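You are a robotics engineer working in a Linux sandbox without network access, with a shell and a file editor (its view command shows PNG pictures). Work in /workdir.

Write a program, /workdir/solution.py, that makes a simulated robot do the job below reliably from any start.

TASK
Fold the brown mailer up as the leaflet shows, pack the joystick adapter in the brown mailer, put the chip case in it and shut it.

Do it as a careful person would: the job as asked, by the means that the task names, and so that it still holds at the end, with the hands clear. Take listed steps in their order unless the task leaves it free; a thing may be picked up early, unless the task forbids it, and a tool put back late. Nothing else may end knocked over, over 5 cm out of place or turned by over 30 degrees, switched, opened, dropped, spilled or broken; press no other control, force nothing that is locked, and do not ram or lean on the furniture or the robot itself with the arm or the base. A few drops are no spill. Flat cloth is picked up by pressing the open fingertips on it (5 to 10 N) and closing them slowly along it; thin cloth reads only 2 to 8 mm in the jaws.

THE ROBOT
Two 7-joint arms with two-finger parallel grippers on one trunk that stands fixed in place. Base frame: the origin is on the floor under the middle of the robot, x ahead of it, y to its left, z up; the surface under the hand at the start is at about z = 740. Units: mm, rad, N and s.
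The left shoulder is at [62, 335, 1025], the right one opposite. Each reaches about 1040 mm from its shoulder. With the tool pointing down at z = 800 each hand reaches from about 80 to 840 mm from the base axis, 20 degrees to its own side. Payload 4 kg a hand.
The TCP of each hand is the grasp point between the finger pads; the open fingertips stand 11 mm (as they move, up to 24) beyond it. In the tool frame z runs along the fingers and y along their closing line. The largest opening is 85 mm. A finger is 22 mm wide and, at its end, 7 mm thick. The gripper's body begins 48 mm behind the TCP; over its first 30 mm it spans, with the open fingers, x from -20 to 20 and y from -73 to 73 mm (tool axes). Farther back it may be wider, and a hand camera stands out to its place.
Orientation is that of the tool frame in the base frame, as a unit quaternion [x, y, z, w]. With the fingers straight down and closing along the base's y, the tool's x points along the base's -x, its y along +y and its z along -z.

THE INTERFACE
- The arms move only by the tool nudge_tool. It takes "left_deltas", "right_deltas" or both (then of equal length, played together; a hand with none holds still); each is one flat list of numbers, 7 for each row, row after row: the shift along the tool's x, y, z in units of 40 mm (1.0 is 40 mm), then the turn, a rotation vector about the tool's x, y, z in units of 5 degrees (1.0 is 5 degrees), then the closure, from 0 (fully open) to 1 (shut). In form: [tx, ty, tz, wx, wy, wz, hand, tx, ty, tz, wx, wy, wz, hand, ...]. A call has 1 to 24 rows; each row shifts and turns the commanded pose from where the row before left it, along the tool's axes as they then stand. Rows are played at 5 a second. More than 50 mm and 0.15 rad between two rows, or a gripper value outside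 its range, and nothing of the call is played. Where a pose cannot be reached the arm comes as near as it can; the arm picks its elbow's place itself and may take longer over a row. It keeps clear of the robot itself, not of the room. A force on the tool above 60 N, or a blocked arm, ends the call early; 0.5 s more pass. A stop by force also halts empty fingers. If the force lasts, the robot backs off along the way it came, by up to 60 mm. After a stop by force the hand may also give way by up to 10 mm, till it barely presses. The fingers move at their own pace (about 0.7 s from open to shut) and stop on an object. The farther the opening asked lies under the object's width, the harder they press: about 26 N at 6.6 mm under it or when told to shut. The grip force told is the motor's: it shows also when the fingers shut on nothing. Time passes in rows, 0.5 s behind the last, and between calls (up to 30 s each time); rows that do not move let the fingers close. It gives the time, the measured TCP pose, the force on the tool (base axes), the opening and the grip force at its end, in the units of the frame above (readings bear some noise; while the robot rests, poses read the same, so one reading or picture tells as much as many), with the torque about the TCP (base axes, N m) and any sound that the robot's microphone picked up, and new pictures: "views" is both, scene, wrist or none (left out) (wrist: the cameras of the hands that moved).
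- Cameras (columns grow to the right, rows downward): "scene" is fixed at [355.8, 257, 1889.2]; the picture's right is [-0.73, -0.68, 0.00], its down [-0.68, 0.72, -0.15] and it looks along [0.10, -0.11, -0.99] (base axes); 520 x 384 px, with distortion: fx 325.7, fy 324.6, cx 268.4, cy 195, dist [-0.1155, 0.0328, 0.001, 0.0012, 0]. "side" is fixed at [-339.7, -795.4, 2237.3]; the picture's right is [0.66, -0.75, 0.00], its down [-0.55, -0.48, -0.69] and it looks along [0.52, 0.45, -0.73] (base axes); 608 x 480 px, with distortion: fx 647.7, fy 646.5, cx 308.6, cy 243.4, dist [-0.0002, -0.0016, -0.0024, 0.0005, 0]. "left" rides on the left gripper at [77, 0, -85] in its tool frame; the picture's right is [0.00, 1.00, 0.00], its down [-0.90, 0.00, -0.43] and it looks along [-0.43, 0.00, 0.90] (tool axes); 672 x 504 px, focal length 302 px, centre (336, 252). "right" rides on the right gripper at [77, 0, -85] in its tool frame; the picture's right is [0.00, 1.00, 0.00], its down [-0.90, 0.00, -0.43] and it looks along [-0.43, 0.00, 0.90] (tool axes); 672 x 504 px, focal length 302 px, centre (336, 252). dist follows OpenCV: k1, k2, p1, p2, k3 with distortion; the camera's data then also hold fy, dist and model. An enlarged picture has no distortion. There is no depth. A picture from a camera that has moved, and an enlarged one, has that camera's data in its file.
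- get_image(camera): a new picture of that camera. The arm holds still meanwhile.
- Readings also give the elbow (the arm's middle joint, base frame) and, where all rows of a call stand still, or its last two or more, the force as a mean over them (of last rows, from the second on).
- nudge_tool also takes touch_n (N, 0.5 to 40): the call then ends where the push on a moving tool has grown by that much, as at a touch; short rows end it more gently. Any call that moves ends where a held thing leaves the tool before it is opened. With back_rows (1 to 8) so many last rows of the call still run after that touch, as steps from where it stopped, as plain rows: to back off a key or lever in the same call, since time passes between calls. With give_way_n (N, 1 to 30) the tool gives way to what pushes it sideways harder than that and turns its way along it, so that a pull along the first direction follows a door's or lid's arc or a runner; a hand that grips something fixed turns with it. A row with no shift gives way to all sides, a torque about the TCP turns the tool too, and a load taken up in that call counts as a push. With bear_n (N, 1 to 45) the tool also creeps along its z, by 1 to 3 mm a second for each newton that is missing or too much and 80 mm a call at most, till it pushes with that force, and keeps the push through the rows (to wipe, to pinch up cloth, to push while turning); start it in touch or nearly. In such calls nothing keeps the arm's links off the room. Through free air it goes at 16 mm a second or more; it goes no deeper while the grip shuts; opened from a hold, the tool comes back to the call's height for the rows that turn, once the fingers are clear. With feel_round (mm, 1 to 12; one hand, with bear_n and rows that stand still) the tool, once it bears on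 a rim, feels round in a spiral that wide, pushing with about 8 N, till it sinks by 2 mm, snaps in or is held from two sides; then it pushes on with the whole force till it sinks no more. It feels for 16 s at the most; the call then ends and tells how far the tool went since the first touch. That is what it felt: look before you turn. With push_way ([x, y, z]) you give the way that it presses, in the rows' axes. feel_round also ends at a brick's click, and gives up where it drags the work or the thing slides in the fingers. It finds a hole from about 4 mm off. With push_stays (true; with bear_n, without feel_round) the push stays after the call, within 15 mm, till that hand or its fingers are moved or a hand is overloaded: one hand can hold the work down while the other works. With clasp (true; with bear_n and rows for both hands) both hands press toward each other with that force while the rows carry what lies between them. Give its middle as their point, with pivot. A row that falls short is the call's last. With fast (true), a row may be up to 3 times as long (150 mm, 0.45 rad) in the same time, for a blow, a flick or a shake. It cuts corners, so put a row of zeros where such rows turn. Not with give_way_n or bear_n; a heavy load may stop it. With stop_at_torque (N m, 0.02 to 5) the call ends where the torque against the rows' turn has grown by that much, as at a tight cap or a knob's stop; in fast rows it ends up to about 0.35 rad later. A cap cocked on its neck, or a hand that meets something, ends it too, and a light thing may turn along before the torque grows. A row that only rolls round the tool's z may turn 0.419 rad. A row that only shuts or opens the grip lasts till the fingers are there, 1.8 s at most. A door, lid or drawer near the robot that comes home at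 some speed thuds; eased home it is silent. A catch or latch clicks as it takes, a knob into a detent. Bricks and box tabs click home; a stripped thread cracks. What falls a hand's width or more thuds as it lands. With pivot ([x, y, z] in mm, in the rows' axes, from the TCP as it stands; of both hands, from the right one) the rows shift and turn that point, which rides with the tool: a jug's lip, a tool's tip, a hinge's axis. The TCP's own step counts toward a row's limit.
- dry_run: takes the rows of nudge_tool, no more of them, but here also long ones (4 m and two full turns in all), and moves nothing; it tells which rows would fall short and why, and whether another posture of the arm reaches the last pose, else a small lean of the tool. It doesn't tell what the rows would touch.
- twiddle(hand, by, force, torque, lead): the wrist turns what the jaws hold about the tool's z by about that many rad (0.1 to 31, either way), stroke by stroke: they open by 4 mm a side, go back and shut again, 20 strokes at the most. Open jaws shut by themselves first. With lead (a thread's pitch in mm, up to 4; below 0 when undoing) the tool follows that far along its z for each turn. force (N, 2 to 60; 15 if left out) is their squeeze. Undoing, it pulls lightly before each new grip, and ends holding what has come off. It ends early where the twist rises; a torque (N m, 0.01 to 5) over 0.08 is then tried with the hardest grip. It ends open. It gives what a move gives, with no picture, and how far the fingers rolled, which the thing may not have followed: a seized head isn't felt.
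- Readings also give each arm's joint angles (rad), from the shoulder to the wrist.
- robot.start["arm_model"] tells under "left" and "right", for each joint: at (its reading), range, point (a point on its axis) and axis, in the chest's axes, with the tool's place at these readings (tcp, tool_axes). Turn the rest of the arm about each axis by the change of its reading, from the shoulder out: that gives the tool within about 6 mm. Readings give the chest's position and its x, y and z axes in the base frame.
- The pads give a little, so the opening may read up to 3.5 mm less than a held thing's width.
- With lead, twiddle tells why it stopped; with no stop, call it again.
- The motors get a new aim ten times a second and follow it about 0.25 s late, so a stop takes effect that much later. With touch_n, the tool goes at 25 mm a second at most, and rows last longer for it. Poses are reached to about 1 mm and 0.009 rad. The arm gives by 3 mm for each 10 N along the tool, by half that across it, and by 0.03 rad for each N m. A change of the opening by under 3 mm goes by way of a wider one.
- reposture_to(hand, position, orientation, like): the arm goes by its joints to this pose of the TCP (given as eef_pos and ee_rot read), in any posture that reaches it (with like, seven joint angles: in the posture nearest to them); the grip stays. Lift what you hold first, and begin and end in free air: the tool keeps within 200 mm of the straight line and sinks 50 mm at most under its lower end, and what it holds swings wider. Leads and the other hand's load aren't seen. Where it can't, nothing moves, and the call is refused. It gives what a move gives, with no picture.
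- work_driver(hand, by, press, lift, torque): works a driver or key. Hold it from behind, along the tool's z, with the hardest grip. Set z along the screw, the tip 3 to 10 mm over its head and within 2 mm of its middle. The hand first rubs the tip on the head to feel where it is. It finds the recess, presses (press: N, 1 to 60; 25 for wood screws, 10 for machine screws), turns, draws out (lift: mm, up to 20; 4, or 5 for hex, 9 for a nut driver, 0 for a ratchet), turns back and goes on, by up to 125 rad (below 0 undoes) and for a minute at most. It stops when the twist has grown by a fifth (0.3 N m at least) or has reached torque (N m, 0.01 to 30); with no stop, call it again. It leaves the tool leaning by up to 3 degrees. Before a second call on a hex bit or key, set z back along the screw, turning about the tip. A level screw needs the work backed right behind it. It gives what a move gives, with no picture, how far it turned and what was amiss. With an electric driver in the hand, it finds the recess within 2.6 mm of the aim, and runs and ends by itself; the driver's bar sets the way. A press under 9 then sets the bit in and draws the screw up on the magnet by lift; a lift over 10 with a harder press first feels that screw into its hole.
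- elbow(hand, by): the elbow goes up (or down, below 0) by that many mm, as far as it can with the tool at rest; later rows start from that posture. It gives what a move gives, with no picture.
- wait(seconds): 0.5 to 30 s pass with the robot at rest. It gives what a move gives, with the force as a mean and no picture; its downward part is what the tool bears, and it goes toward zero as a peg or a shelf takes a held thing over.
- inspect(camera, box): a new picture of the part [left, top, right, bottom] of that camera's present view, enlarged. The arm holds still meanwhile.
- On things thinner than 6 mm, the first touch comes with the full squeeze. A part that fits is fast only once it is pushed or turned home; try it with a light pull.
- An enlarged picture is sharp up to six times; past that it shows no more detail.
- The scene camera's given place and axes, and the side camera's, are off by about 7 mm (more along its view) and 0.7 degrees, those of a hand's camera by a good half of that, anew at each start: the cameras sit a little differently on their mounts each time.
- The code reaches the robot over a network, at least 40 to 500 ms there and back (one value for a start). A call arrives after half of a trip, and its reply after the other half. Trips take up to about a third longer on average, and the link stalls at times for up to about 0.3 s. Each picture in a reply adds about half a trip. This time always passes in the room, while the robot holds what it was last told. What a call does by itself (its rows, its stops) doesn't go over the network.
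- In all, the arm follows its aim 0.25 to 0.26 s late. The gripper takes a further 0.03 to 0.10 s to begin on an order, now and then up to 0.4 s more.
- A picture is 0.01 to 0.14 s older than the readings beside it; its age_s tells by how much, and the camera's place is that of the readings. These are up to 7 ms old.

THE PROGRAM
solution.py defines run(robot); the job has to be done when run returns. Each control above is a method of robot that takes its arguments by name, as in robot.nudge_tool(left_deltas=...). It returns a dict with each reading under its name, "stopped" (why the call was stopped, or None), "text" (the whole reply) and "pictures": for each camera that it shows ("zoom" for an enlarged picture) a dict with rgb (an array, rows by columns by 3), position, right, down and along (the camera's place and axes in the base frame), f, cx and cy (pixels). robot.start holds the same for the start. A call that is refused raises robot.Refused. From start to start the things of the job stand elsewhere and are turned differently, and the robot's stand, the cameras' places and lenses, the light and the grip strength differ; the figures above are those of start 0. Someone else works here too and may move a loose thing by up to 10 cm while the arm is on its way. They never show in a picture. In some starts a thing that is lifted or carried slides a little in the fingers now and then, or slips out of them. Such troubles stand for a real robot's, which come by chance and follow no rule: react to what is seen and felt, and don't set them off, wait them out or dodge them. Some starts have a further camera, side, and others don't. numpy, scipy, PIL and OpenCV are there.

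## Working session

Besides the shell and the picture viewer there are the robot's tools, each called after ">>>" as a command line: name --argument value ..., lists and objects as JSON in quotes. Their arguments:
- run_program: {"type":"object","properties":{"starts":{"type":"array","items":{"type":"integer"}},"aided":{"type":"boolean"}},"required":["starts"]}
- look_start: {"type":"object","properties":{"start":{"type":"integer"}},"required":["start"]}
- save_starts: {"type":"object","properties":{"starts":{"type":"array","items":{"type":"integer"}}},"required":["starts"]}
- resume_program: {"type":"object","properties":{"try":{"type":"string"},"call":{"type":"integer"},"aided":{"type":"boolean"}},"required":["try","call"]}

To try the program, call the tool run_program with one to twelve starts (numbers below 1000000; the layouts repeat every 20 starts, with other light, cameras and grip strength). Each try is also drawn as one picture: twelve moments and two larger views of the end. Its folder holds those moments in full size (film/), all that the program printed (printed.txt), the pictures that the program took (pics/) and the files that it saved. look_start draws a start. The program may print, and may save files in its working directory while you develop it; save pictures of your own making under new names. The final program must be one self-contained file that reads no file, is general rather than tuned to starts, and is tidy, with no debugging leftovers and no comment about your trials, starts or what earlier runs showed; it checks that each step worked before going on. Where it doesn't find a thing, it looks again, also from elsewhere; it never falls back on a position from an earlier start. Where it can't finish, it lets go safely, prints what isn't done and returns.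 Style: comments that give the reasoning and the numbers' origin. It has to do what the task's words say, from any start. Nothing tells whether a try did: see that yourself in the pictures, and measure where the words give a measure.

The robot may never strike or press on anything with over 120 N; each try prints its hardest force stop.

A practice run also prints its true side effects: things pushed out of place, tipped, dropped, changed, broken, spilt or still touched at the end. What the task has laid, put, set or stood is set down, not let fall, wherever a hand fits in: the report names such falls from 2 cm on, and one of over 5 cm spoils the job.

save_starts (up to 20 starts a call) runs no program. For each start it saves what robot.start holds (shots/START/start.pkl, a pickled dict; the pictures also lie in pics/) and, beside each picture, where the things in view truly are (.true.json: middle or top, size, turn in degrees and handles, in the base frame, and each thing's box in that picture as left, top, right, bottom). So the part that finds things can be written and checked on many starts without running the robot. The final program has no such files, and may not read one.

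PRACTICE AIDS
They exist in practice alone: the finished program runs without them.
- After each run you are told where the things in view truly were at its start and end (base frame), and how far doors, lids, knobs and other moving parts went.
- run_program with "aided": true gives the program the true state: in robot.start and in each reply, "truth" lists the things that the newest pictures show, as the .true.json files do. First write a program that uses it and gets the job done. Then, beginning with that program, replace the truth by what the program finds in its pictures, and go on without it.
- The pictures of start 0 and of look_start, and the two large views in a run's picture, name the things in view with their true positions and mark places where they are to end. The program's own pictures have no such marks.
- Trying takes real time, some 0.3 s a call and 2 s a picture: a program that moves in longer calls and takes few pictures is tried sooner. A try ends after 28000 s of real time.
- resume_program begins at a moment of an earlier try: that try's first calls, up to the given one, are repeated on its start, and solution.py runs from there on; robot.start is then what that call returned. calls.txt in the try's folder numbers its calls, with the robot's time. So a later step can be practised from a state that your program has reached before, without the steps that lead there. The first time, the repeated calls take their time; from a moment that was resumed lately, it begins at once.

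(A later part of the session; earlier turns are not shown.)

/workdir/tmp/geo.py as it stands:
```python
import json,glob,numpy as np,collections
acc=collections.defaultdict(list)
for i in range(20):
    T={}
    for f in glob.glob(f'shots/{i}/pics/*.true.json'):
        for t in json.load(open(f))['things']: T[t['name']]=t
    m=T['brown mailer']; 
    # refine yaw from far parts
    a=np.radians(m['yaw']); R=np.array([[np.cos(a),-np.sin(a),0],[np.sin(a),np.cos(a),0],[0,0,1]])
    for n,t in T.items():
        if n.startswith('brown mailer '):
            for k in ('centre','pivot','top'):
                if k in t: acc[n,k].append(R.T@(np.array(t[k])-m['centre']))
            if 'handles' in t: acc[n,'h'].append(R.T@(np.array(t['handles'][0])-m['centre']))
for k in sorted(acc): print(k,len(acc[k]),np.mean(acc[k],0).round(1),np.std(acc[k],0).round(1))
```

```bash
cd /workdir; ls; ls src dev tmp
```

```text
__pycache__
dev
pics
runs
shots
solution.py
src
start0
tmp
dev:
base0.py
base1.py
dbg.py
last.sh
mk.sh
mont.py

src:
10_motion.py
30_walls.py
50_items.py

tmp:
geo.py
grip.py
lay.py
m.png
m16.png
m_scene0.png
m_scene1.png
rect.png
rect.py
```

```bash
cd /workdir; cat src/10_motion.py; cat src/30_walls.py; cat src/50_items.py; cat dev/dbg.py; cat dev/mk.sh
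```

```text
import numpy as np
import cv2
from scipy.spatial.transform import Rotation

HANDS = ('left', 'right')
OTHER = {'left': 'right', 'right': 'left'}
TABLE = 740.0          # height of the table top in the base frame
OPEN = 85.0            # largest opening of the jaws
UP = np.array([0.0, 0.0, 1.0])
# The arm gives by 3 mm for 10 N along the tool and by half that across it.
GIVE = np.diag([0.15, 0.15, 0.3])


class Trouble(Exception):
    """A step did not work and cannot be made good."""


def vec(*parts):
    return np.array(parts, float)


def sin(deg):
    return np.sin(np.radians(deg))


def cos(deg):
    return np.cos(np.radians(deg))


def wrap(deg):
    return (deg + 180) % 360 - 180


def turn(axis, deg):
    axis = np.asarray(axis, float)
    return Rotation.from_rotvec(axis / np.linalg.norm(axis) * np.radians(deg)).as_matrix()


def attitude(camera, toward=0.0, lean=0.0):
    """Tool axes: fingers down, the hand camera at the bearing `camera`, then the
    wrist leant by `lean` degrees to the bearing `toward`."""
    x = vec(cos(camera), sin(camera), 0)
    upright = np.column_stack([x, np.cross(-UP, x), -UP])
    return turn((-sin(toward), cos(toward), 0), lean) @ upright


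def tip_reach(width):
    """How far the fingertips stand beyond the TCP: they swing on links of 57.5 mm,
    from 11 mm when open to 24 mm when shut."""
    return np.sqrt(57.5 ** 2 - (width / 2 - 5.7) ** 2) - 33.2


class Frame:
    """A place on the table and a bearing; z counts from the table top."""

    def __init__(self, x, y, yaw):
        self.x, self.y, self.yaw = float(x), float(y), float(yaw)
        self.origin = vec(x, y, TABLE)
        self.axes = turn(UP, yaw)

    def out(self, point):
        return self.origin + np.asarray(point, float) @ self.axes.T

    def into(self, point):
        return (np.asarray(point, float) - self.origin) @ self.axes

    def pose(self, tip, axes, width, pad=0, rows=None):
        """The hand with the point between its fingertips at `tip`, or with `pad` +-1
        the end of the pad on that side of the tool's y."""
        axes = self.axes @ axes
        return Pose(self.out(tip) - axes[:, 1] * pad * width / 2, axes, width, rows)


ROOM = Frame(0, 0, 0)


class Pose:
    """A hand's pose in the base frame, and in how many rows to get there."""

    def __init__(self, tip, axes, width, rows=None):
        self.tip, self.axes, self.width, self.rows = tip, axes, float(width), rows

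    @property
    def tcp(self):
        return self.tip - self.axes[:, 2] * tip_reach(self.width)

    def shifted(self, by=(0, 0, 0), width=None, rows=None):
        return Pose(self.tip + by, self.axes, self.width if width is None else width, rows)

    def pressing(self, force, rows=None):
        """The aim that makes the hand press with `force` on something at this pose."""
        return self.shifted(self.axes @ GIVE @ self.axes.T @ force, rows=rows)


class Arms:
    """Plays paths of poses as rows, and keeps track of what each hand was last told."""

    def __init__(self, robot):
        self.robot = robot
        self.reply = robot.start
        self.aim = {}
        for hand in HANDS:
            width = robot.start[hand + '_width']
            self.resync(hand, OPEN if width > 82 else width)

    def pose(self, hand):
        """The measured pose."""
        axes = Rotation.from_quat(self.reply[hand + '_ee_rot']).as_matrix()
        width = float(np.clip(self.reply[hand + '_width'], 0, OPEN))
        return Pose(self.reply[hand + '_eef_pos'] + axes[:, 2] * tip_reach(width), axes, width)

    def force(self, hand):
        return np.array(self.reply.get(hand + '_mean force', self.reply[hand + '_ft_force']), float)

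    def resync(self, hand, width):
        """Rows count from the commanded pose: the measured one plus what the arm gives."""
        now = self.pose(hand)
        aim = Pose(now.tcp + now.axes[:, 2] * tip_reach(width), now.axes, width)
        self.aim[hand] = aim.pressing(-self.force(hand))

    def camera_bearing(self, hand):
        """The bearing of the hand camera, unwound by the wrist's last joint."""
        now = self.pose(hand)
        forearm = now.tcp - now.axes[:, 2] * 310 - self.reply[hand + '_elbow']
        joint = np.degrees(self.reply[hand + '_joint angles'][6]) * (1 if hand == 'right' else -1)
        guess = np.degrees(np.arctan2(forearm[1], forearm[0])) + joint
        return guess + wrap(self.split(now.axes)[0] - guess)

    @staticmethod
    def split(axes):
        """The inverse of attitude()."""
        back = -axes[:, 2]
        toward = np.degrees(np.arctan2(back[1], back[0]))
        lean = np.degrees(np.arccos(np.clip(back[2], -1, 1)))
        x = turn((-sin(toward), cos(toward), 0), -lean) @ axes[:, 0]
        return np.degrees(np.arctan2(x[1], x[0])), toward, lean

    def rows(self, start, path, step):
        """Cuts a path into rows within the limits of 50 mm and 0.15 rad."""
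        poses = [start]
        for goal in path:
            last = poses[-1]
            twist = Rotation.from_matrix(last.axes.T @ goal.axes).as_rotvec()
            reach = np.linalg.norm(goal.tcp - last.tcp)
            count = max(reach / 46, np.linalg.norm(twist) / 0.145, goal.rows or reach / step, 1)
            count = int(np.ceil(count - 1e-6))
            for i in range(1, count + 1):
                share = i / count
                # Small changes of the opening go by way of a wider one, so they are made at once.
                steady = abs(goal.width - last.width) / count >= 3.5
                poses.append(Pose(last.tip + (goal.tip - last.tip) * share,
                                  last.axes @ Rotation.from_rotvec(twist * share).as_matrix(),
                                  last.width + (goal.width - last.width) * share if steady else goal.width))
        return poses

    @staticmethod
    def deltas(poses):
        flat = []
        for a, b in zip(poses, poses[1:]):
            flat += list(a.axes.T @ (b.tcp - a.tcp) / 40)
            flat += list(np.degrees(Rotation.from_matrix(a.axes.T @ b.axes).as_rotvec()) / 5)
            flat.append(1 - b.width / OPEN)
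        return [float(x) for x in flat]

    def move(self, paths, step=40, **options):
        """Plays the hands' paths together. Returns False if a force or a touch ended it early."""
        poses = {hand: self.rows(self.aim[hand], path, step) for hand, path in paths.items()}
        count = max(map(len, poses.values())) - 1
        for row in poses.values():
            row += [row[-1]] * (count + 1 - len(row))
        views = options.pop('views', None)
        for first in range(0, count, 24):
            part = {hand: row[first:first + 25] for hand, row in poses.items()}
            if views and first + 24 >= count:
                options['views'] = views
            self.reply = self.robot.nudge_tool(
                **{hand + '_deltas': self.deltas(row) for hand, row in part.items()}, **options)
            for hand, row in part.items():
                self.settle(hand, row[-1], bool(self.reply['stopped']) or 'bear_n' in options)
            if self.reply['stopped']:
                return False
        return True

    def settle(self, hand, aim, unsure):
        """Takes `aim` as the commanded pose unless the readings say otherwise."""
        self.resync(hand, aim.width)
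        found = self.aim[hand]
        twist = Rotation.from_matrix(found.axes.T @ aim.axes).magnitude()
        self.miss = (np.linalg.norm(found.tip - aim.tip), np.degrees(twist))
        if not unsure and self.miss[0] < 3.5 and twist < 0.05:
            self.aim[hand] = aim.shifted()

    def wait(self, seconds):
        self.reply = self.robot.wait(seconds=seconds)

    def raise_elbow(self, hand):
        self.reply = self.robot.elbow(hand=hand, by=200)
        self.resync(hand, self.aim[hand].width)

    def transit(self, hand, goal, height, bearing=None):
        """A path up to `height`, across and down to `goal`, rolling the wrist the way
        that keeps its last joint off its stops."""
        start = self.aim[hand]
        camera, toward, lean = self.split(goal.axes)
        middle = 35 if hand == 'right' else -35
        camera = middle + wrap(camera - middle) if bearing is None else bearing
        camera0, toward0, lean0 = self.split(start.axes)
        camera0 += 360 * round((self.camera_bearing(hand) - camera0) / 360)
        tilt0, tilt1 = lean0 * vec(cos(toward0), sin(toward0)), lean * vec(cos(toward), sin(toward))
        top0 = vec(*start.tip[:2], max(TABLE + height, start.tip[2]))
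        top1 = vec(*goal.tip[:2], max(TABLE + height, goal.tip[2]))
        path = [Pose(top0, start.axes, start.width)] if top0[2] > start.tip[2] + 1 else []
        count = int(max(np.linalg.norm(top1 - top0) / 42, 1,
                        np.hypot(camera - camera0, np.linalg.norm(tilt1 - tilt0)) / 7.8) + 0.999)
        for share in np.arange(1, count + 1) / count:
            tilt = tilt0 + (tilt1 - tilt0) * share
            axes = attitude(camera0 + (camera - camera0) * share,
                            np.degrees(np.arctan2(tilt[1], tilt[0])), np.linalg.norm(tilt))
            path.append(Pose(top0 + (top1 - top0) * share, axes, goal.width, 1))
        if top1[2] > goal.tip[2] + 1:
            path.append(goal)
        return path


# ---------------------------------------------------------------- the mailer
# Its frame: u along the length, v toward the lid, from the middle of the floor.
# Sizes are those of the die-cut blank; hinges lie in the middle of the 3 mm card.
CARD = 3.0
WALL_V = 56.5          # front and back hinges
WALL = 60.0            # height of the front wall
LID_END = 282.0        # far edge of the tuck flap


def hold_floor(arms, hand, box, spot, axes, height, force=25):
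    """Pins the blank with the shut fingertips. The aim lies under the card by what the
    arm gives at that force, so the hold lasts while the other hand works."""
    sag = abs(axes[2, 0]) * 11 + abs(axes[2, 1]) * 7.5     # the lowest corner of the leaning tips
    touch = box.pose((*spot, CARD + sag), axes, 0)
    above = touch.shifted(10 * UP)
    return arms.transit(hand, above, height) + [above, touch.shifted(rows=2), touch.pressing(-force * UP, rows=3)]


def panel_point(side, across, angle, radius, clear=0.0):
    """A point `clear` behind the outer face of the front (side -1) or back (+1) wall."""
    off = CARD / 2 + clear
    return vec(across, side * (WALL_V + radius * cos(angle) + off * sin(angle)),
               CARD / 2 + radius * sin(angle) - off * cos(angle))


def lift_edge(arms, hand, box, side, across, length, camera, force, rise):
    """Gets a finger under a flat panel: the outer pad of the open jaws bears on the
    panel's edge, friction carries the edge up, and the pad leans back till the edge
    slides onto it."""
    out = 90 * side
    pad = int(np.sign(attitude(camera)[1, 1] * side))

    def at(point, lean, rows=None):
        return box.pose(point, attitude(camera, out, lean), OPEN, pad, rows)

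    edge = vec(across, side * (WALL_V + length + 4), 0.6)
    arms.move({hand: [at(edge + 8 * UP, 4), at(edge, 4, 3), at(edge, 4, 1)]})
    way = list(attitude(camera, out, 4).T @ vec(0, -side, 0))
    arms.move({hand: [at(edge, 4, 9)]}, bear_n=force, push_way=way)
    first = box.into(arms.aim[hand].tip + arms.aim[hand].axes[:, 1] * pad * OPEN / 2)
    shares = np.r_[0.03, 0.07, np.linspace(0.12, 1, 12), 1, 1, 1]
    arc = [at(first + vec(0, side * length * (cos(rise * s) - 1), length * sin(rise * s)),
              4 + 46 * max(0, s - 0.1) / 0.9, 1) for s in shares]
    arms.move({hand: arc}, bear_n=force, push_way=way, views='wrist')
    return pad


def crease_wall(arms, hand, box, side, across, camera, start, lean):
    """Presses a half risen wall over to 152 degrees and holds it there: a crease keeps
    six tenths of its fold after some 12 s, so the wall then stands upright."""
    def at(angle, rows=1):
        tilt = np.interp(angle, (85, 140), (lean, 28))
        # The tips are 15 mm thick; their upper corner touches.
        clear = 7.5 * abs(cos(angle + tilt - 90))
        return box.pose(panel_point(side, across, angle, 45, clear), attitude(camera, 90 * side, tilt), 0, rows=rows)

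    first = at(start)
    outside = first.shifted(box.axes @ vec(0, side * 30, 0))
    arms.move({hand: [outside, first.shifted(rows=3)] + [at(a) for a in np.arange(start + 10, 136, 10)]
               + [at(140), at(145), at(149), at(152), at(152, 3)]})
    for _ in range(3):
        lag = (arms.pose(hand).tip - at(152).tip)[2]
        if lag < 0.7 or arms.force(hand)[2] > 40:
            break
        aim = arms.aim[hand].shifted(at(152).tip - arms.pose(hand).tip, rows=2)
        arms.move({hand: [aim, aim]})
    arms.wait(12)
    peek(arms)
    back = [at(a) for a in (145, 135, 120, 105, 90, 80)]
    arms.move({hand: back + [back[-1].shifted(box.axes @ vec(0, side * 25, 10))]})


def fold_back_wall(arms, box):
    holder, hand, camera = 'left', 'right', 180
    length = LID_END - WALL_V
    hover = box.pose((0, LID_END + 4, 30), attitude(camera, 90, 4), OPEN, int(np.sign(attitude(camera)[1, 1])))
    arms.move({holder: hold_floor(arms, holder, box, (0, -35), attitude(-90, -90, 33), 80),
               hand: arms.transit(hand, hover, 100)})
    pad = lift_edge(arms, hand, box, 1, 0, length, camera, 5, 18)
    path = [box.pose(panel_point(1, 0, a, length - 24), attitude(camera, 90, np.interp(a, (50, 115), (50, 0))),
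                     np.interp(a, (55, 75), (OPEN, 35)), pad, 3 if a == 25 else None)
            for a in range(25, 116, 10)]
    arms.move({hand: path + [path[-1]]}, views='wrist')
    peek(arms)
    # Back with the panel till it rests, then off it and round to the wall itself.
    off = box.pose(panel_point(1, 0, 45, length + 25), attitude(camera, 90, 55), 35, pad)
    low = box.pose((0, 215, 50), attitude(camera, 90, 60), 0)
    arms.move({hand: path[-2:1:-1] + [off, box.pose((0, 255, 110), attitude(camera, 90, 60), 0), low]})
    peek(arms)
    crease_wall(arms, hand, box, 1, 0, camera, 55, 60)
    peek(arms)


def grasp_axes(hand, item):
    """Fingers down and closing across the item, in the roll that suits the wrist."""
    middle = 35 if hand == 'right' else -35
    camera = item.yaw + 90
    if abs(wrap(camera - middle)) > 90:
        camera += 180
    return attitude(camera)

# ---- dev helpers
np.set_printoptions(precision=1,suppress=True,linewidth=200)
class Dbg: frame=ROOM; n=0; T={}; joints=False
def short(n): return ''.join(w[0] for w in n.split()[2:]) if n.startswith('brown mailer ') else n[:4]
def note_truth(r,show=True):
    T=r.get('truth') or []
    o=[]
    for t in T:
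        Dbg.T[t['name']]=t
        if t['name']=='brown mailer': o.append(f" M{Dbg.frame.into(t['centre'])} y{wrap(t['yaw']-Dbg.frame.yaw):.1f} t{t['tilt']}")
        if 'now' in t and abs(t['now'])>0.9:
            k=short(t['name']); k={'brown mailer left lid wing':'lW','brown mailer right lid wing':'rW'}.get(t['name'],k)
            o.append(k+f"={t['now']:.0f}")
    if show and T: print('    T',' '.join(sorted(o)))
class Spy:
    def __init__(s,r): s.r=r; s.start=r.start; s.Refused=r.Refused; note_truth(r.start,False)
    def __getattr__(s,k):
        def f(**kw):
            r=getattr(s.r,k)(**kw); Dbg.n+=1
            if k in('get_image','inspect'): print(f'#{Dbg.n} pic'); note_truth(r)
            return r
        return f
_move=Arms.move; _wait=Arms.wait
def _report(a,hands,paths=None):
    F=Dbg.frame
    for h in hands:
        p=a.pose(h); s=''
        if paths:
            g=paths[h][-1]; s=f'd{(p.tip-g.tip)@F.axes} e{np.degrees(Rotation.from_matrix(p.axes.T@g.axes).magnitude()):.0f}'
        q=np.array(a.reply[h+'_joint angles']); lim=np.array([3.05,2.2,3.05,2.53,3.05,2.04,3.05]); near=[f'J{i+1}={q[i]:.2f}' for i in range(7) if abs(q[i])>lim[i]-0.2 or (i==3 and q[i]<0.3)]
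        print(f"#{Dbg.n} {a.reply['time_s']:.0f}s {h[0]} {F.into(p.tip)} {s} F{a.force(h)@F.axes} w{p.width:.1f}",*near,f"ey{a.reply[h+'_elbow'][1]:.0f}",(' '.join(f'{x:.2f}' for x in q) if Dbg.joints else ''),(a.reply['stopped'] or '')[:70],a.reply.get('sound',''))
def move(a,paths,step=40,**kw):
    ok=_move(a,paths,step,**kw); _report(a,list(paths),paths)
    if kw.get('views'): note_truth(a.reply)
    return ok
def wait(a,t): _wait(a,t); _report(a,HANDS)
Arms.move=move; Arms.wait=wait
def peek(a,cam='side'):
    return a.robot.get_image(camera=cam)
def true_frame(a,cam='scene',name='brown mailer'):
    Dbg.T.pop(name,None)
    for c in (cam,'side','left','right'):
        peek(a,c)
        if name in Dbg.T: break
    t=Dbg.T[name]; f=Frame(t['centre'][0],t['centre'][1],t['yaw'])
    if name=='brown mailer': Dbg.frame=f
    return f
#!/bin/sh
# usage: dev/mk.sh  < run-function   -> solution.py = src + dbg + stdin
cd /workdir; cat src/*.py dev/dbg.py > solution.py; cat >> solution.py; python3 -m py_compile solution.py
```

View /workdir/start0/pics/000_scene.png

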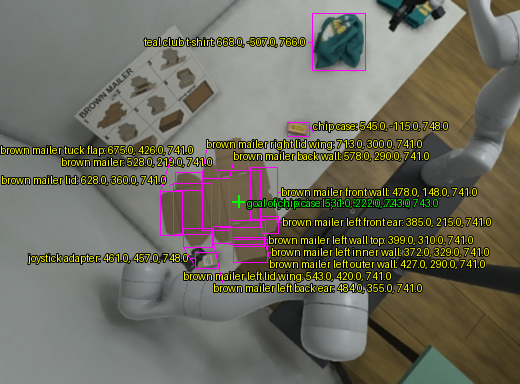

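```bash
cd /workdir; cat tmp/lay.py | head -60; cat dev/mont.py; ls shots shots/0 shots/0/pics; ls runs; cat shots/0/pics/000_scene.true.json | head -c 2500
```

```text
import pickle,cv2,numpy as np
def proj(cam,P):
    P=P-cam['position']; d=P@cam['along']; x=(P@cam['right'])/d; y=(P@cam['down'])/d
    if 'dist' in cam:
        k1,k2,p1,p2,k3=cam['dist']; r2=np.minimum(x*x+y*y,2.5); f=1+k1*r2+k2*r2**2+k3*r2**3
        x,y=x*f+2*p1*x*y+p2*(r2+2*x*x), y*f+p1*(r2+2*y*y)+2*p2*x*y
    return cam['cx']+cam['f']*x,cam['cy']+cam.get('fy',cam['f'])*y
ims=[]
for i in range(20):
    s=pickle.load(open(f'shots/{i}/start.pkl','rb')); cam=s['pictures']['scene']
    y,x=np.meshgrid(np.arange(700,-500,-3.5),np.arange(1150,100,-3.5))
    u,v=proj(cam,np.stack([x,y,x*0+740],-1))
    im=cv2.remap(cam['rgb'][:,:,::-1].copy(),u.astype('f4'),v.astype('f4'),cv2.INTER_LINEAR)
    im=np.clip(im*(190/np.percentile(im,85)),0,255).astype('u1')
    for X in range(200,1001,200): cv2.line(im,(0,int((1150-X)/3.5)),(400,int((1150-X)/3.5)),(255,0,0),1); cv2.putText(im,str(X),(0,int((1150-X)/3.5)-2),0,.35,(255,0,0))
    for Y in (-300,0,300): cv2.line(im,(int((700-Y)/3.5),0),(int((700-Y)/3.5),400),(255,0,0) if Y else (0,0,255),1)
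    cv2.putText(im,str(i),(5,20),0,.7,(0,0,255),2); ims.append(im)
cv2.imwrite('tmp/m.png',np.vstack([np.hstack(ims[r*5:r*5+5]) for r in range(4)]))
import sys,cv2,numpy as np,os
def mont(files,out,cols=3,w=520,rot=False,gain=1.0):
    ims=[]
    for f in files:
        im=cv2.imread(f)
        if rot: im=im[::-1,::-1]
        im=cv2.resize(im,(w,int(w*0.75)),interpolation=cv2.INTER_AREA)
        im=np.clip(im*gain,0,255).astype(np.uint8)
        cv2.putText(im,os.path.basename(f)[:-4],(3,14),0,0.45,(0,0,255),1)
        ims.append(im)
    while len(ims)%cols: ims.append(ims[0]*0)
    cv2.imwrite(out,np.vstack([np.hstack(ims[r:r+cols]) for r in range(0,len(ims),cols)]))
if __name__=='__main__':
    import argparse
    p=argparse.ArgumentParser(); p.add_argument('files',nargs='+'); p.add_argument('-o',default='/workdir/tmp/m.png'); p.add_argument('-c',type=int,default=3); p.add_argument('-w',type=int,default=520); p.add_argument('-r',action='store_true'); p.add_argument('-g',type=float,default=1.0)
    a=p.parse_args(); mont(a.files,a.o,a.c,a.w,a.r,a.g)
shots:
0
1
10
11
12
13
14
15
16
17
18
19
2
3
4
5
6
7
8
9

shots/0:
pics
start.pkl

shots/0/pics:
000_left.json
000_left.png
000_left.true.json
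000_right.json
000_right.png
000_right.true.json
000_scene.json
000_scene.png
000_scene.true.json
000_side.json
000_side.png
000_side.true.json
002_start16
003_start16
004_start16
005_start16
006_start16
007_start16
008_start16
009_start16
010_start16
011_start16
012_start16
013_start16
014_start16
015_start16
016_start16
017_start16
018_start16
019_start16
020_start16
021_start16
021_start36
021_start56
021_start76
022_start16
023_start16
{"time_s": 0.0, "things": [{"name": "brown mailer", "centre": [528.0, 219.0, 741.0], "size": [186.0, 113.0, 3.0], "yaw": -35.0, "tilt": 0, "foot_top_z": [740.0, 743.0], "box": [219, 170, 260, 227]}, {"name": "joystick adapter", "centre": [461.0, 457.0, 748.0], "size": [42.0, 77.0, 17.0], "yaw": 143.0, "tilt": 0, "foot_top_z": [740.0, 757.0], "box": [195, 252, 219, 268]}, {"name": "brown mailer inside", "top": [531.0, 222.0, 743.0], "size": [142.0, 86.0], "yaw": -35.0}, {"name": "chip case", "centre": [545.0, -115.0, 748.0], "size": [38.0, 76.0, 16.0], "yaw": 120.0, "tilt": 0, "foot_top_z": [740.0, 756.0], "box": [287, 122, 309, 136]}, {"name": "teal club t-shirt", "centre": [668.0, -507.0, 766.0], "corners": [[547.0, -452.0, 747.0], [676.0, -632.0, 751.0], [768.0, -563.0, 743.0], [655.0, -349.0, 742.0]], "top_z": 815.0, "box": [312, 13, 365, 70]}, {"name": "brown mailer left lid wing", "centre": [543.0, 420.0, 741.0], "handles": [[532.0, 442.0, 741.0]], "moves": "turns", "axis": [0.58, 0.82, 0.0], "pivot": [560.0, 405.0, 741.0], "now": 0.0, "shut_open": [90.0, 0.0], "box": [183, 228, 212, 247]}, {"name": "brown mailer left back ear", "centre": [484.0, 355.0, 741.0], "handles": [[466.0, 363.0, 741.0]], "moves": "turns", "axis": [0.58, 0.82, 0.0], "pivot": [505.0, 342.0, 741.0], "now": 0.0, "shut_open": [90.0, 0.0], "box": [213, 226, 231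, 243]}, {"name": "brown mailer left inner wall", "centre": [372.0, 329.0, 741.0], "handles": [[354.0, 342.0, 741.0]], "moves": "turns", "axis": [0.58, 0.82, 0.0], "pivot": [397.0, 311.0, 741.0], "now": 0.0, "shut_open": [90.0, 0.0], "box": [233, 239, 267, 262]}, {"name": "brown mailer left wall top", "centre": [399.0, 310.0, 741.0], "moves": "turns", "axis": [0.58, 0.82, 0.0], "pivot": [402.0, 308.0, 741.0], "now": 0.0, "shut_open": [90.0, 0.0], "box": [233, 237, 264, 246]}, {"name": "brown mailer left outer wall", "centre": [427.0, 290.0, 741.0], "moves": "turns", "axis": [0.58, 0.82, 0.0], "pivot": [452.0, 272.0, 741.0], "now": -0.0, "shut_open": [90.0, 0.0], "box": [229, 220, 265, 244]}, {"name": "brown mailer lid", "centre": [628.0, 360.0, 741.0], "moves": "turns", "axis": [0.82, -0.58, 0.0], "pivot": [596.0, 315.0, 741.0], "now": -0.0, "shut_open": [90.0, 0.0], "box": [173, 183, 211, 234]}, {"name": "brown mailer back wall", "centre": [578.0, 290.0, 741.0], "moves": "turns", "axis": [0.82, -0.58, 0.0], "pivot": [561.0, 265.0, 741.0], "now": -0.0, "shut_open": [90.0, 0.0], "box": [202, 178, 229, 230]}, {"name": "brown ma
```

```bash
cd /workdir; python3 - <<'E'
import json,glob,numpy as np
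for s in range(20):
    T={}
    for f in glob.glob(f'shots/{s}/pics/*.true.json'):
        d=json.load(open(f))
        d=d if isinstance(d,list) else d.get('things',d)
        for t in d: T[t['name']]=t
    o=[]
    for k,t in T.items():
        if k.startswith('brown mailer '): continue
        c=t.get('centre') or t.get('top')
        o.append(f"{k[:14]}({c[0]:.0f},{c[1]:.0f},{t.get('yaw',0):.0f})")
    print(s,len(glob.glob(f'shots/{s}/pics/*side.png')),' '.join(o))
E
```

```text
0 1 brown mailer(528,219,-35) joystick adapt(461,457,143) chip case(545,-115,120) teal club t-sh(668,-507,0)
1 1 brown mailer(513,129,-81) joystick adapt(580,409,-60) chip case(486,-200,114)
2 1 brown mailer(605,67,25) joystick adapt(501,410,134) chip case(638,-116,-79)
3 1 brown mailer(477,174,-57) joystick adapt(535,485,13) chip case(468,-116,-70)
4 1 brown mailer(507,218,-101) joystick adapt(540,497,127) chip case(657,-33,71) teal club t-sh(618,-507,0)
5 1 brown mailer(583,62,132) joystick adapt(564,288,157) chip case(329,-197,6)
6 1 brown mailer(546,13,8) joystick adapt(488,382,136) chip case(582,-186,65)
7 1 brown mailer(513,213,-61) joystick adapt(478,489,-122) chip case(627,-94,8) teal club t-sh(668,-507,0)
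8 1 brown mailer(577,237,-97) joystick adapt(716,511,-14) chip case(595,-46,-153) teal club t-sh(718,-457,0) folded club t-(636,-808,-91)
9 1 brown mailer(403,192,175) joystick adapt(339,412,-120) chip case(411,-147,82)
10 1 brown mailer(453,212,-72) joystick adapt(646,471,82) chip case(389,-63,-138)
11 1 brown mailer(563,175,-88) joystick adapt(785,424,94) chip case(609,-160,-170) teal club t-sh(718,-557,0)
12 1 brown mailer(478,192,-82) joystick adapt(472,473,98) chip case(622,-39,-52) teal club t-sh(618,-507,0) folded club t-(536,-858,-91)
13 1 brown mailer(469,41,33) joystick adapt(519,412,4) chip case(474,-206,-108)
14 1 brown mailer(530,235,-110) joystick adapt(420,450,-75) chip case(552,-58,-155)
15 1 brown mailer(380,136,-113) joystick adapt(553,405,142) chip case(325,-147,144)
16 1 brown mailer(478,65,-79) joystick adapt(417,369,88) chip case(435,-211,39)
17 1 brown mailer(551,73,-28) joystick adapt(457,336,-22) chip case(443,-183,9)
18 1 brown mailer(516,124,-31) joystick adapt(426,334,156) chip case(544,-187,-111)
19 1 brown mailer(461,148,-39) joystick adapt(557,463,10) chip case(446,-108,-109)
```

```bash
cd /workdir; python3 tmp/lay.py; ls runs/023_start16 runs/023_start16/pics | head -40; cat runs/022_start16/calls.txt | head -40
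```

```text
runs/023_start16:
calls.txt
film
film.png
pics
printed.txt
solution.py

runs/023_start16/pics:
000_left.json
000_left.png
000_right.json
000_right.png
000_scene.json
000_scene.png
000_side.json
000_side.png
1 0.2 s get_image
2 0.4 s get_image
3 2.6 s elbow
4 3.9 s elbow
5 9.3 s nudge_tool
6 12.6 s nudge_tool
7 13.8 s nudge_tool
8 19.7 s nudge_tool
9 20.7 s nudge_tool
10 26.2 s nudge_tool
11 27.4 s nudge_tool
12 35.3 s nudge_tool
13 36.4 s nudge_tool
14 36.5 s get_image
15 37.9 s nudge_tool
16 38.9 s nudge_tool
17 39.8 s nudge_tool
18 40.7 s nudge_tool
19 41.8 s nudge_tool
20 42.7 s nudge_tool
21 43.0 s get_image
22 44.5 s nudge_tool
23 44.6 s get_image
24 45.6 s nudge_tool
25 47.0 s nudge_tool
26 47.9 s nudge_tool
27 48.7 s nudge_tool
28 49.6 s nudge_tool
29 62.2 s wait
30 62.4 s get_image
31 63.3 s nudge_tool
32 63.4 s get_image
```

View /workdir/tmp/m.png

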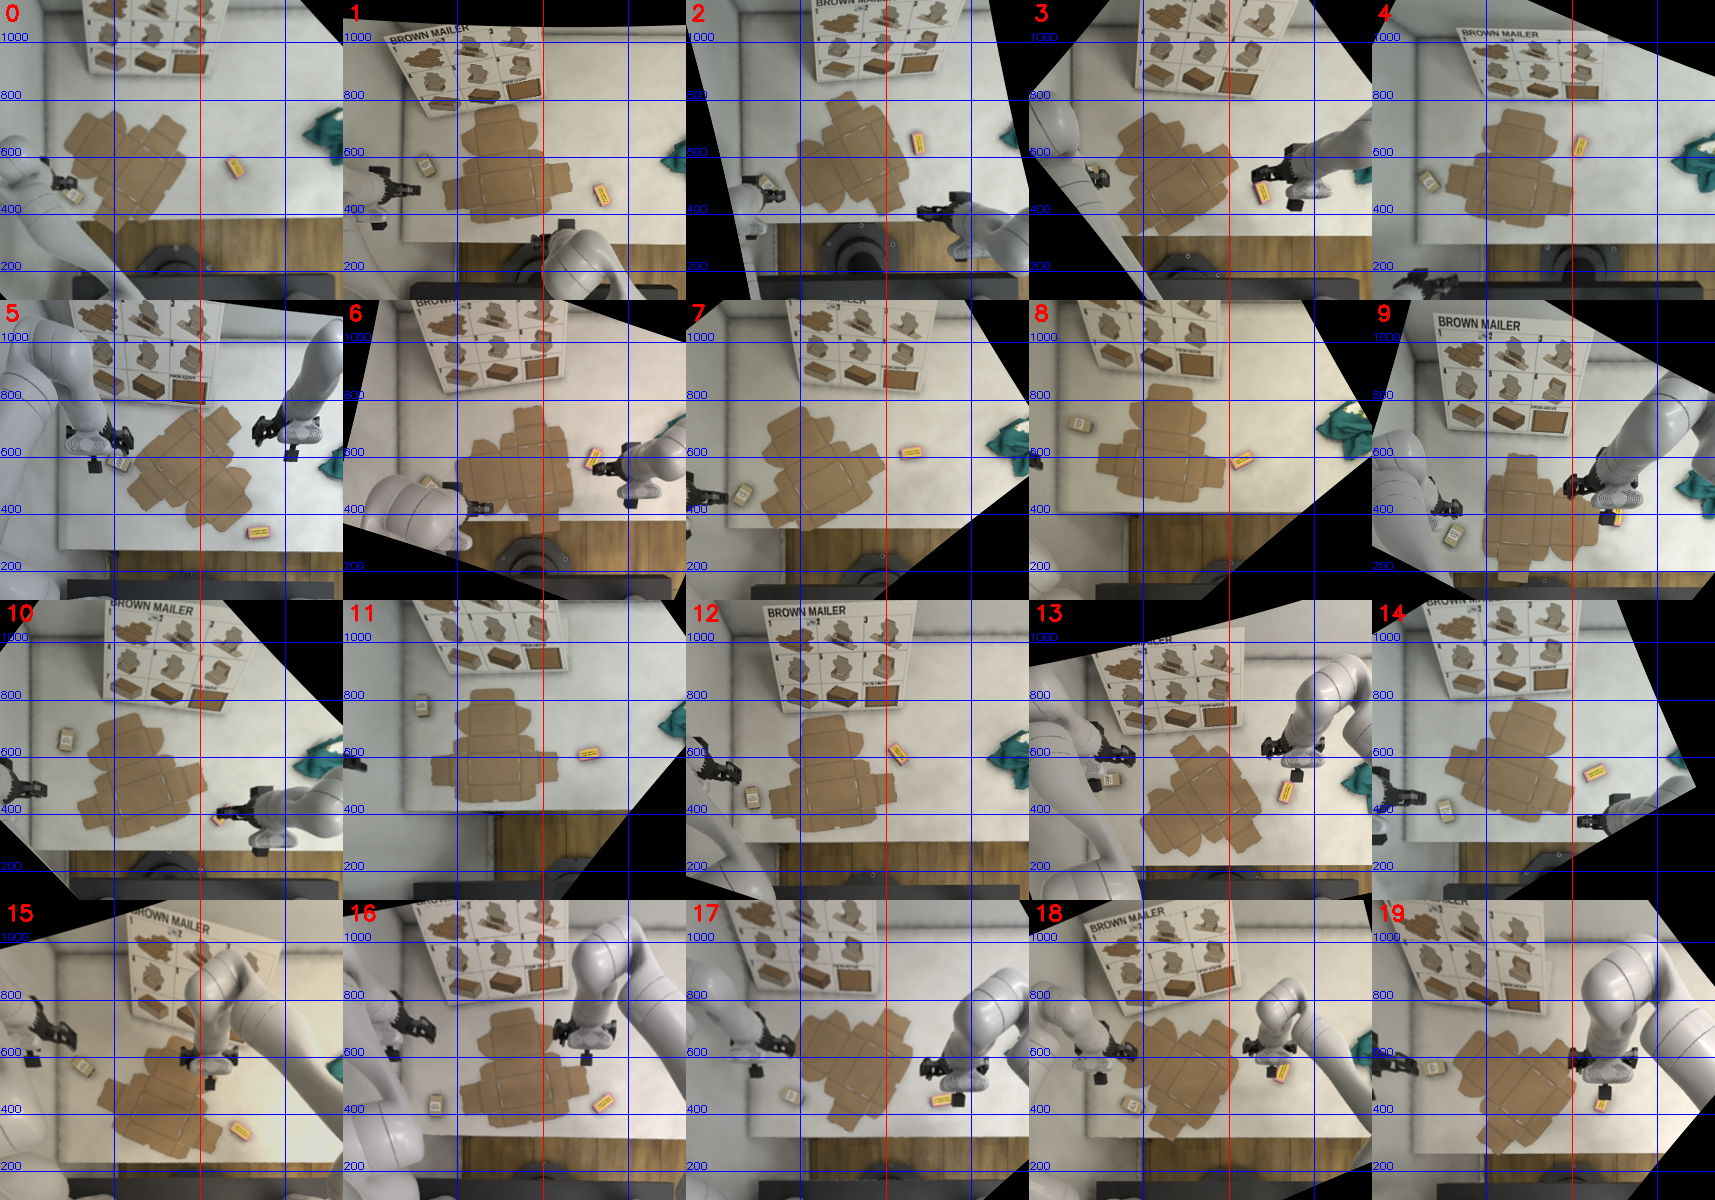

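```bash
cd /workdir
python3 - <<'E'
import pickle
s=pickle.load(open('shots/16/start.pkl','rb'))
print(s['arm_model']['left'])
print([k for k in s])
print(s['text'][:1500])
E
cat tmp/grip.py | head -40; wc tmp/geo.py; cat runs/023_start16/printed.txt | head -14
```

```text
{'at': [0.59481, 0.55536, 1.00932, 1.44374, -0.47037, 1.39871, -2.71626], 'range': [[-3.05433, 3.05433], [-2.19911, 2.19911], [-3.05433, 3.05433], [0.03491, 2.53073], [-3.05433, 3.05433], [-2.04204, 2.04204], [-3.05433, 3.05433]], 'point': [[60.0, 330.0, -128.4], [63.0, 334.5, 0.0], [158.5, 277.6, 178.8], [252.2, 210.0, 354.7], [441.2, 289.4, 316.3], [536.3, 332.3, 298.2], [536.5, 332.1, 130.7]], 'axis': [[0.0, 0.0, -1.0], [0.5603, 0.8283, 0.0], [0.4367, -0.2954, 0.8497], [-0.2974, 0.844, 0.4463], [0.8975, 0.4065, -0.1707], [-0.4126, 0.9109, -0.0002], [0.0006, 0.0, -1.0]], 'slides': [False, False, False, False, False, False, False], 'tcp': [536.6, 332.1, -11.3], 'tool_axes': [[-1.0, 0.0, -0.0006], [0.0, 1.0, 0.0], [0.0006, 0.0, -1.0]]}
['stopped', 'text', 'time_s', 'left_eef_pos', 'left_ee_rot', 'left_ft_force', 'left_moment', 'left_width', 'left_grip_force', 'left_joint angles', 'left_elbow', 'right_eef_pos', 'right_ee_rot', 'right_ft_force', 'right_moment', 'right_width', 'right_grip_force', 'right_joint angles', 'right_elbow', 'chest position', 'chest axes', 'pictures', 'arm_model']
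time_s: 0.0
left_eef_pos: [536.5, 332.2, 1013.4]
left_ee_rot: [0.0, 1.0, 0.0, 0.0]
left_ft_force: [0.4, 0.6, 0.6]
left_moment: [-0.01, 0.03, -0.02]
left_width: 84.8
left_grip_force: 0.0
left_joint angles: [0.595, 0.555, 1.009, 1.443, -0.469, 1.398, -2.716]
left_elbow: [253.3, 211.1, 1376.1]
right_eef_pos: [534.4, -98.8, 1017.9]
right_ee_rot: [0.0, 1.0, 0.0, 0.0]
right_ft_force: [0.1, 1.0, 0.5]
right_moment: [0.0, 0.01, -0.02]
right_width: 85.2
right_grip_force: 0.1
right_joint angles: [0.194, 0.595, -0.483, 1.194, 0.267, 1.414, 2.496]
right_elbow: [290.4, -289.5, 1375.6]
chest position: [-0.1, 0.0, 1024.8]
chest axes: [[1.0, 0.0, 0.0], [0.0, 1.0, 0.0], [0.0, 0.0, 1.0]]
import pickle,cv2,numpy as np
def proj(cam,P):
    P=P-cam['position']; d=P@cam['along']
    return cam['cx']+cam['f']*(P@cam['right'])/d,cam['cy']+cam['f']*(P@cam['down'])/d
ims=[]
S=2.2
for run,name in [('76','y_shut'),('76','x_shut'),('76','x_half'),('76','x_open')]:
    cam,p,R=pickle.load(open(f'runs/021_start{run}/{name}.pkl','rb'))
    ax=0 if name[0]=='y' else 1
    A,Z=np.meshgrid(np.arange(-100,130,1/S),np.arange(-260,50,1/S))
    P=p+A[...,None]*R[:,ax]+Z[...,None]*R[:,2]
    u,v=proj(cam,P)
    im=cv2.remap(cam['rgb'][:,:,::-1].copy(),u.astype('f4'),v.astype('f4'),cv2.INTER_LINEAR)
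    im=(255*(im/255.)**0.55).astype('u1')
    for a in range(-100,130,20):
        x=int((a+100)*S); cv2.line(im,(x,0),(x,999),(255,0,0) if a else (0,0,255),1); cv2.putText(im,str(a),(x,10),0,.35,(255,0,0))
    for z in range(-260,50,20):
        y=int((z+260)*S); cv2.line(im,(0,y),(999,y),(255,0,0) if z else (0,0,255),1); cv2.putText(im,str(z),(0,y),0,.35,(255,0,0))
    ims.append(im)
cv2.imwrite('tmp/m.png',np.hstack(ims))
 15  56 760 tmp/geo.py
#0 0s l [536.5 332.2 262.3]  F[0.4 0.6 0.6] w84.8 ey211 0.59 0.56 1.01 1.44 -0.47 1.40 -2.72  
#0 0s r [534.4 -98.8 266.9]  F[0.1 1.  0.5] w85.0 ey-290 0.19 0.59 -0.48 1.19 0.27 1.41 2.50  
#2 3s l [536.5 332.2 262.2]  F[-0.1  0.2 -0.1] w84.8 J7=-2.97 ey284 0.27 0.44 0.43 1.43 -0.18 1.31 -2.97  
#2 3s r [534.2 -98.7 267. ]  F[-0.2  0.2 -0.5] w85.0 ey-273 0.29 0.57 -0.30 1.20 0.16 1.40 2.57  
go 90 (480, 250, 120) 0 0
#4 12s l [479.3 250.2 120.3] d[-0.7  0.2  0.3] e0 F[ 0.1  0.2 -0.5] w84.8 ey298 0.19 0.49 0.00 1.84 0.00 0.82 -1.76  
#4 12s r [ 480.8 -250.6  119.6] d[ 0.8 -0.6 -0.4] e0 F[0.6 0.5 0.6] w85.0 ey-170 0.74 0.60 0.83 1.85 -0.55 0.93 -1.23  
go 0 (480, 250, 120) 0 0
#5 15s l [480.  249.6 119.4] d[ 0.  -0.4 -0.6] e0 F[-0.3  0.8  0.1] w84.8 ey359 -0.10 0.54 -0.42 1.82 0.28 0.84 -0.45  
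#5 15s r [ 480.6 -249.9  119.7] d[ 0.6  0.1 -0.3] e0 F[ 1.3 -0.1 -0.7] w85.0 ey-242 0.47 0.51 0.40 1.84 -0.25 0.84 0.06  
go -90 (480, 250, 120) 0 0
#6 18s l [479.8 249.6 119.2] d[-0.2 -0.4 -0.8] e0 F[ 0.4 -0.3 -1.4] w84.8 ey429 -0.36 0.66 -0.84 1.81 0.59 0.95 0.84  
#6 18s r [ 480.2 -250.6  120.3] d[ 0.2 -0.6  0.3] e0 F[-0.8 -0.1  0.8] w85.0 ey-302 0.17 0.49 -0.02 1.83 0.02 0.82 1.37  
go -170 (480, 250, 120) 0 0
```

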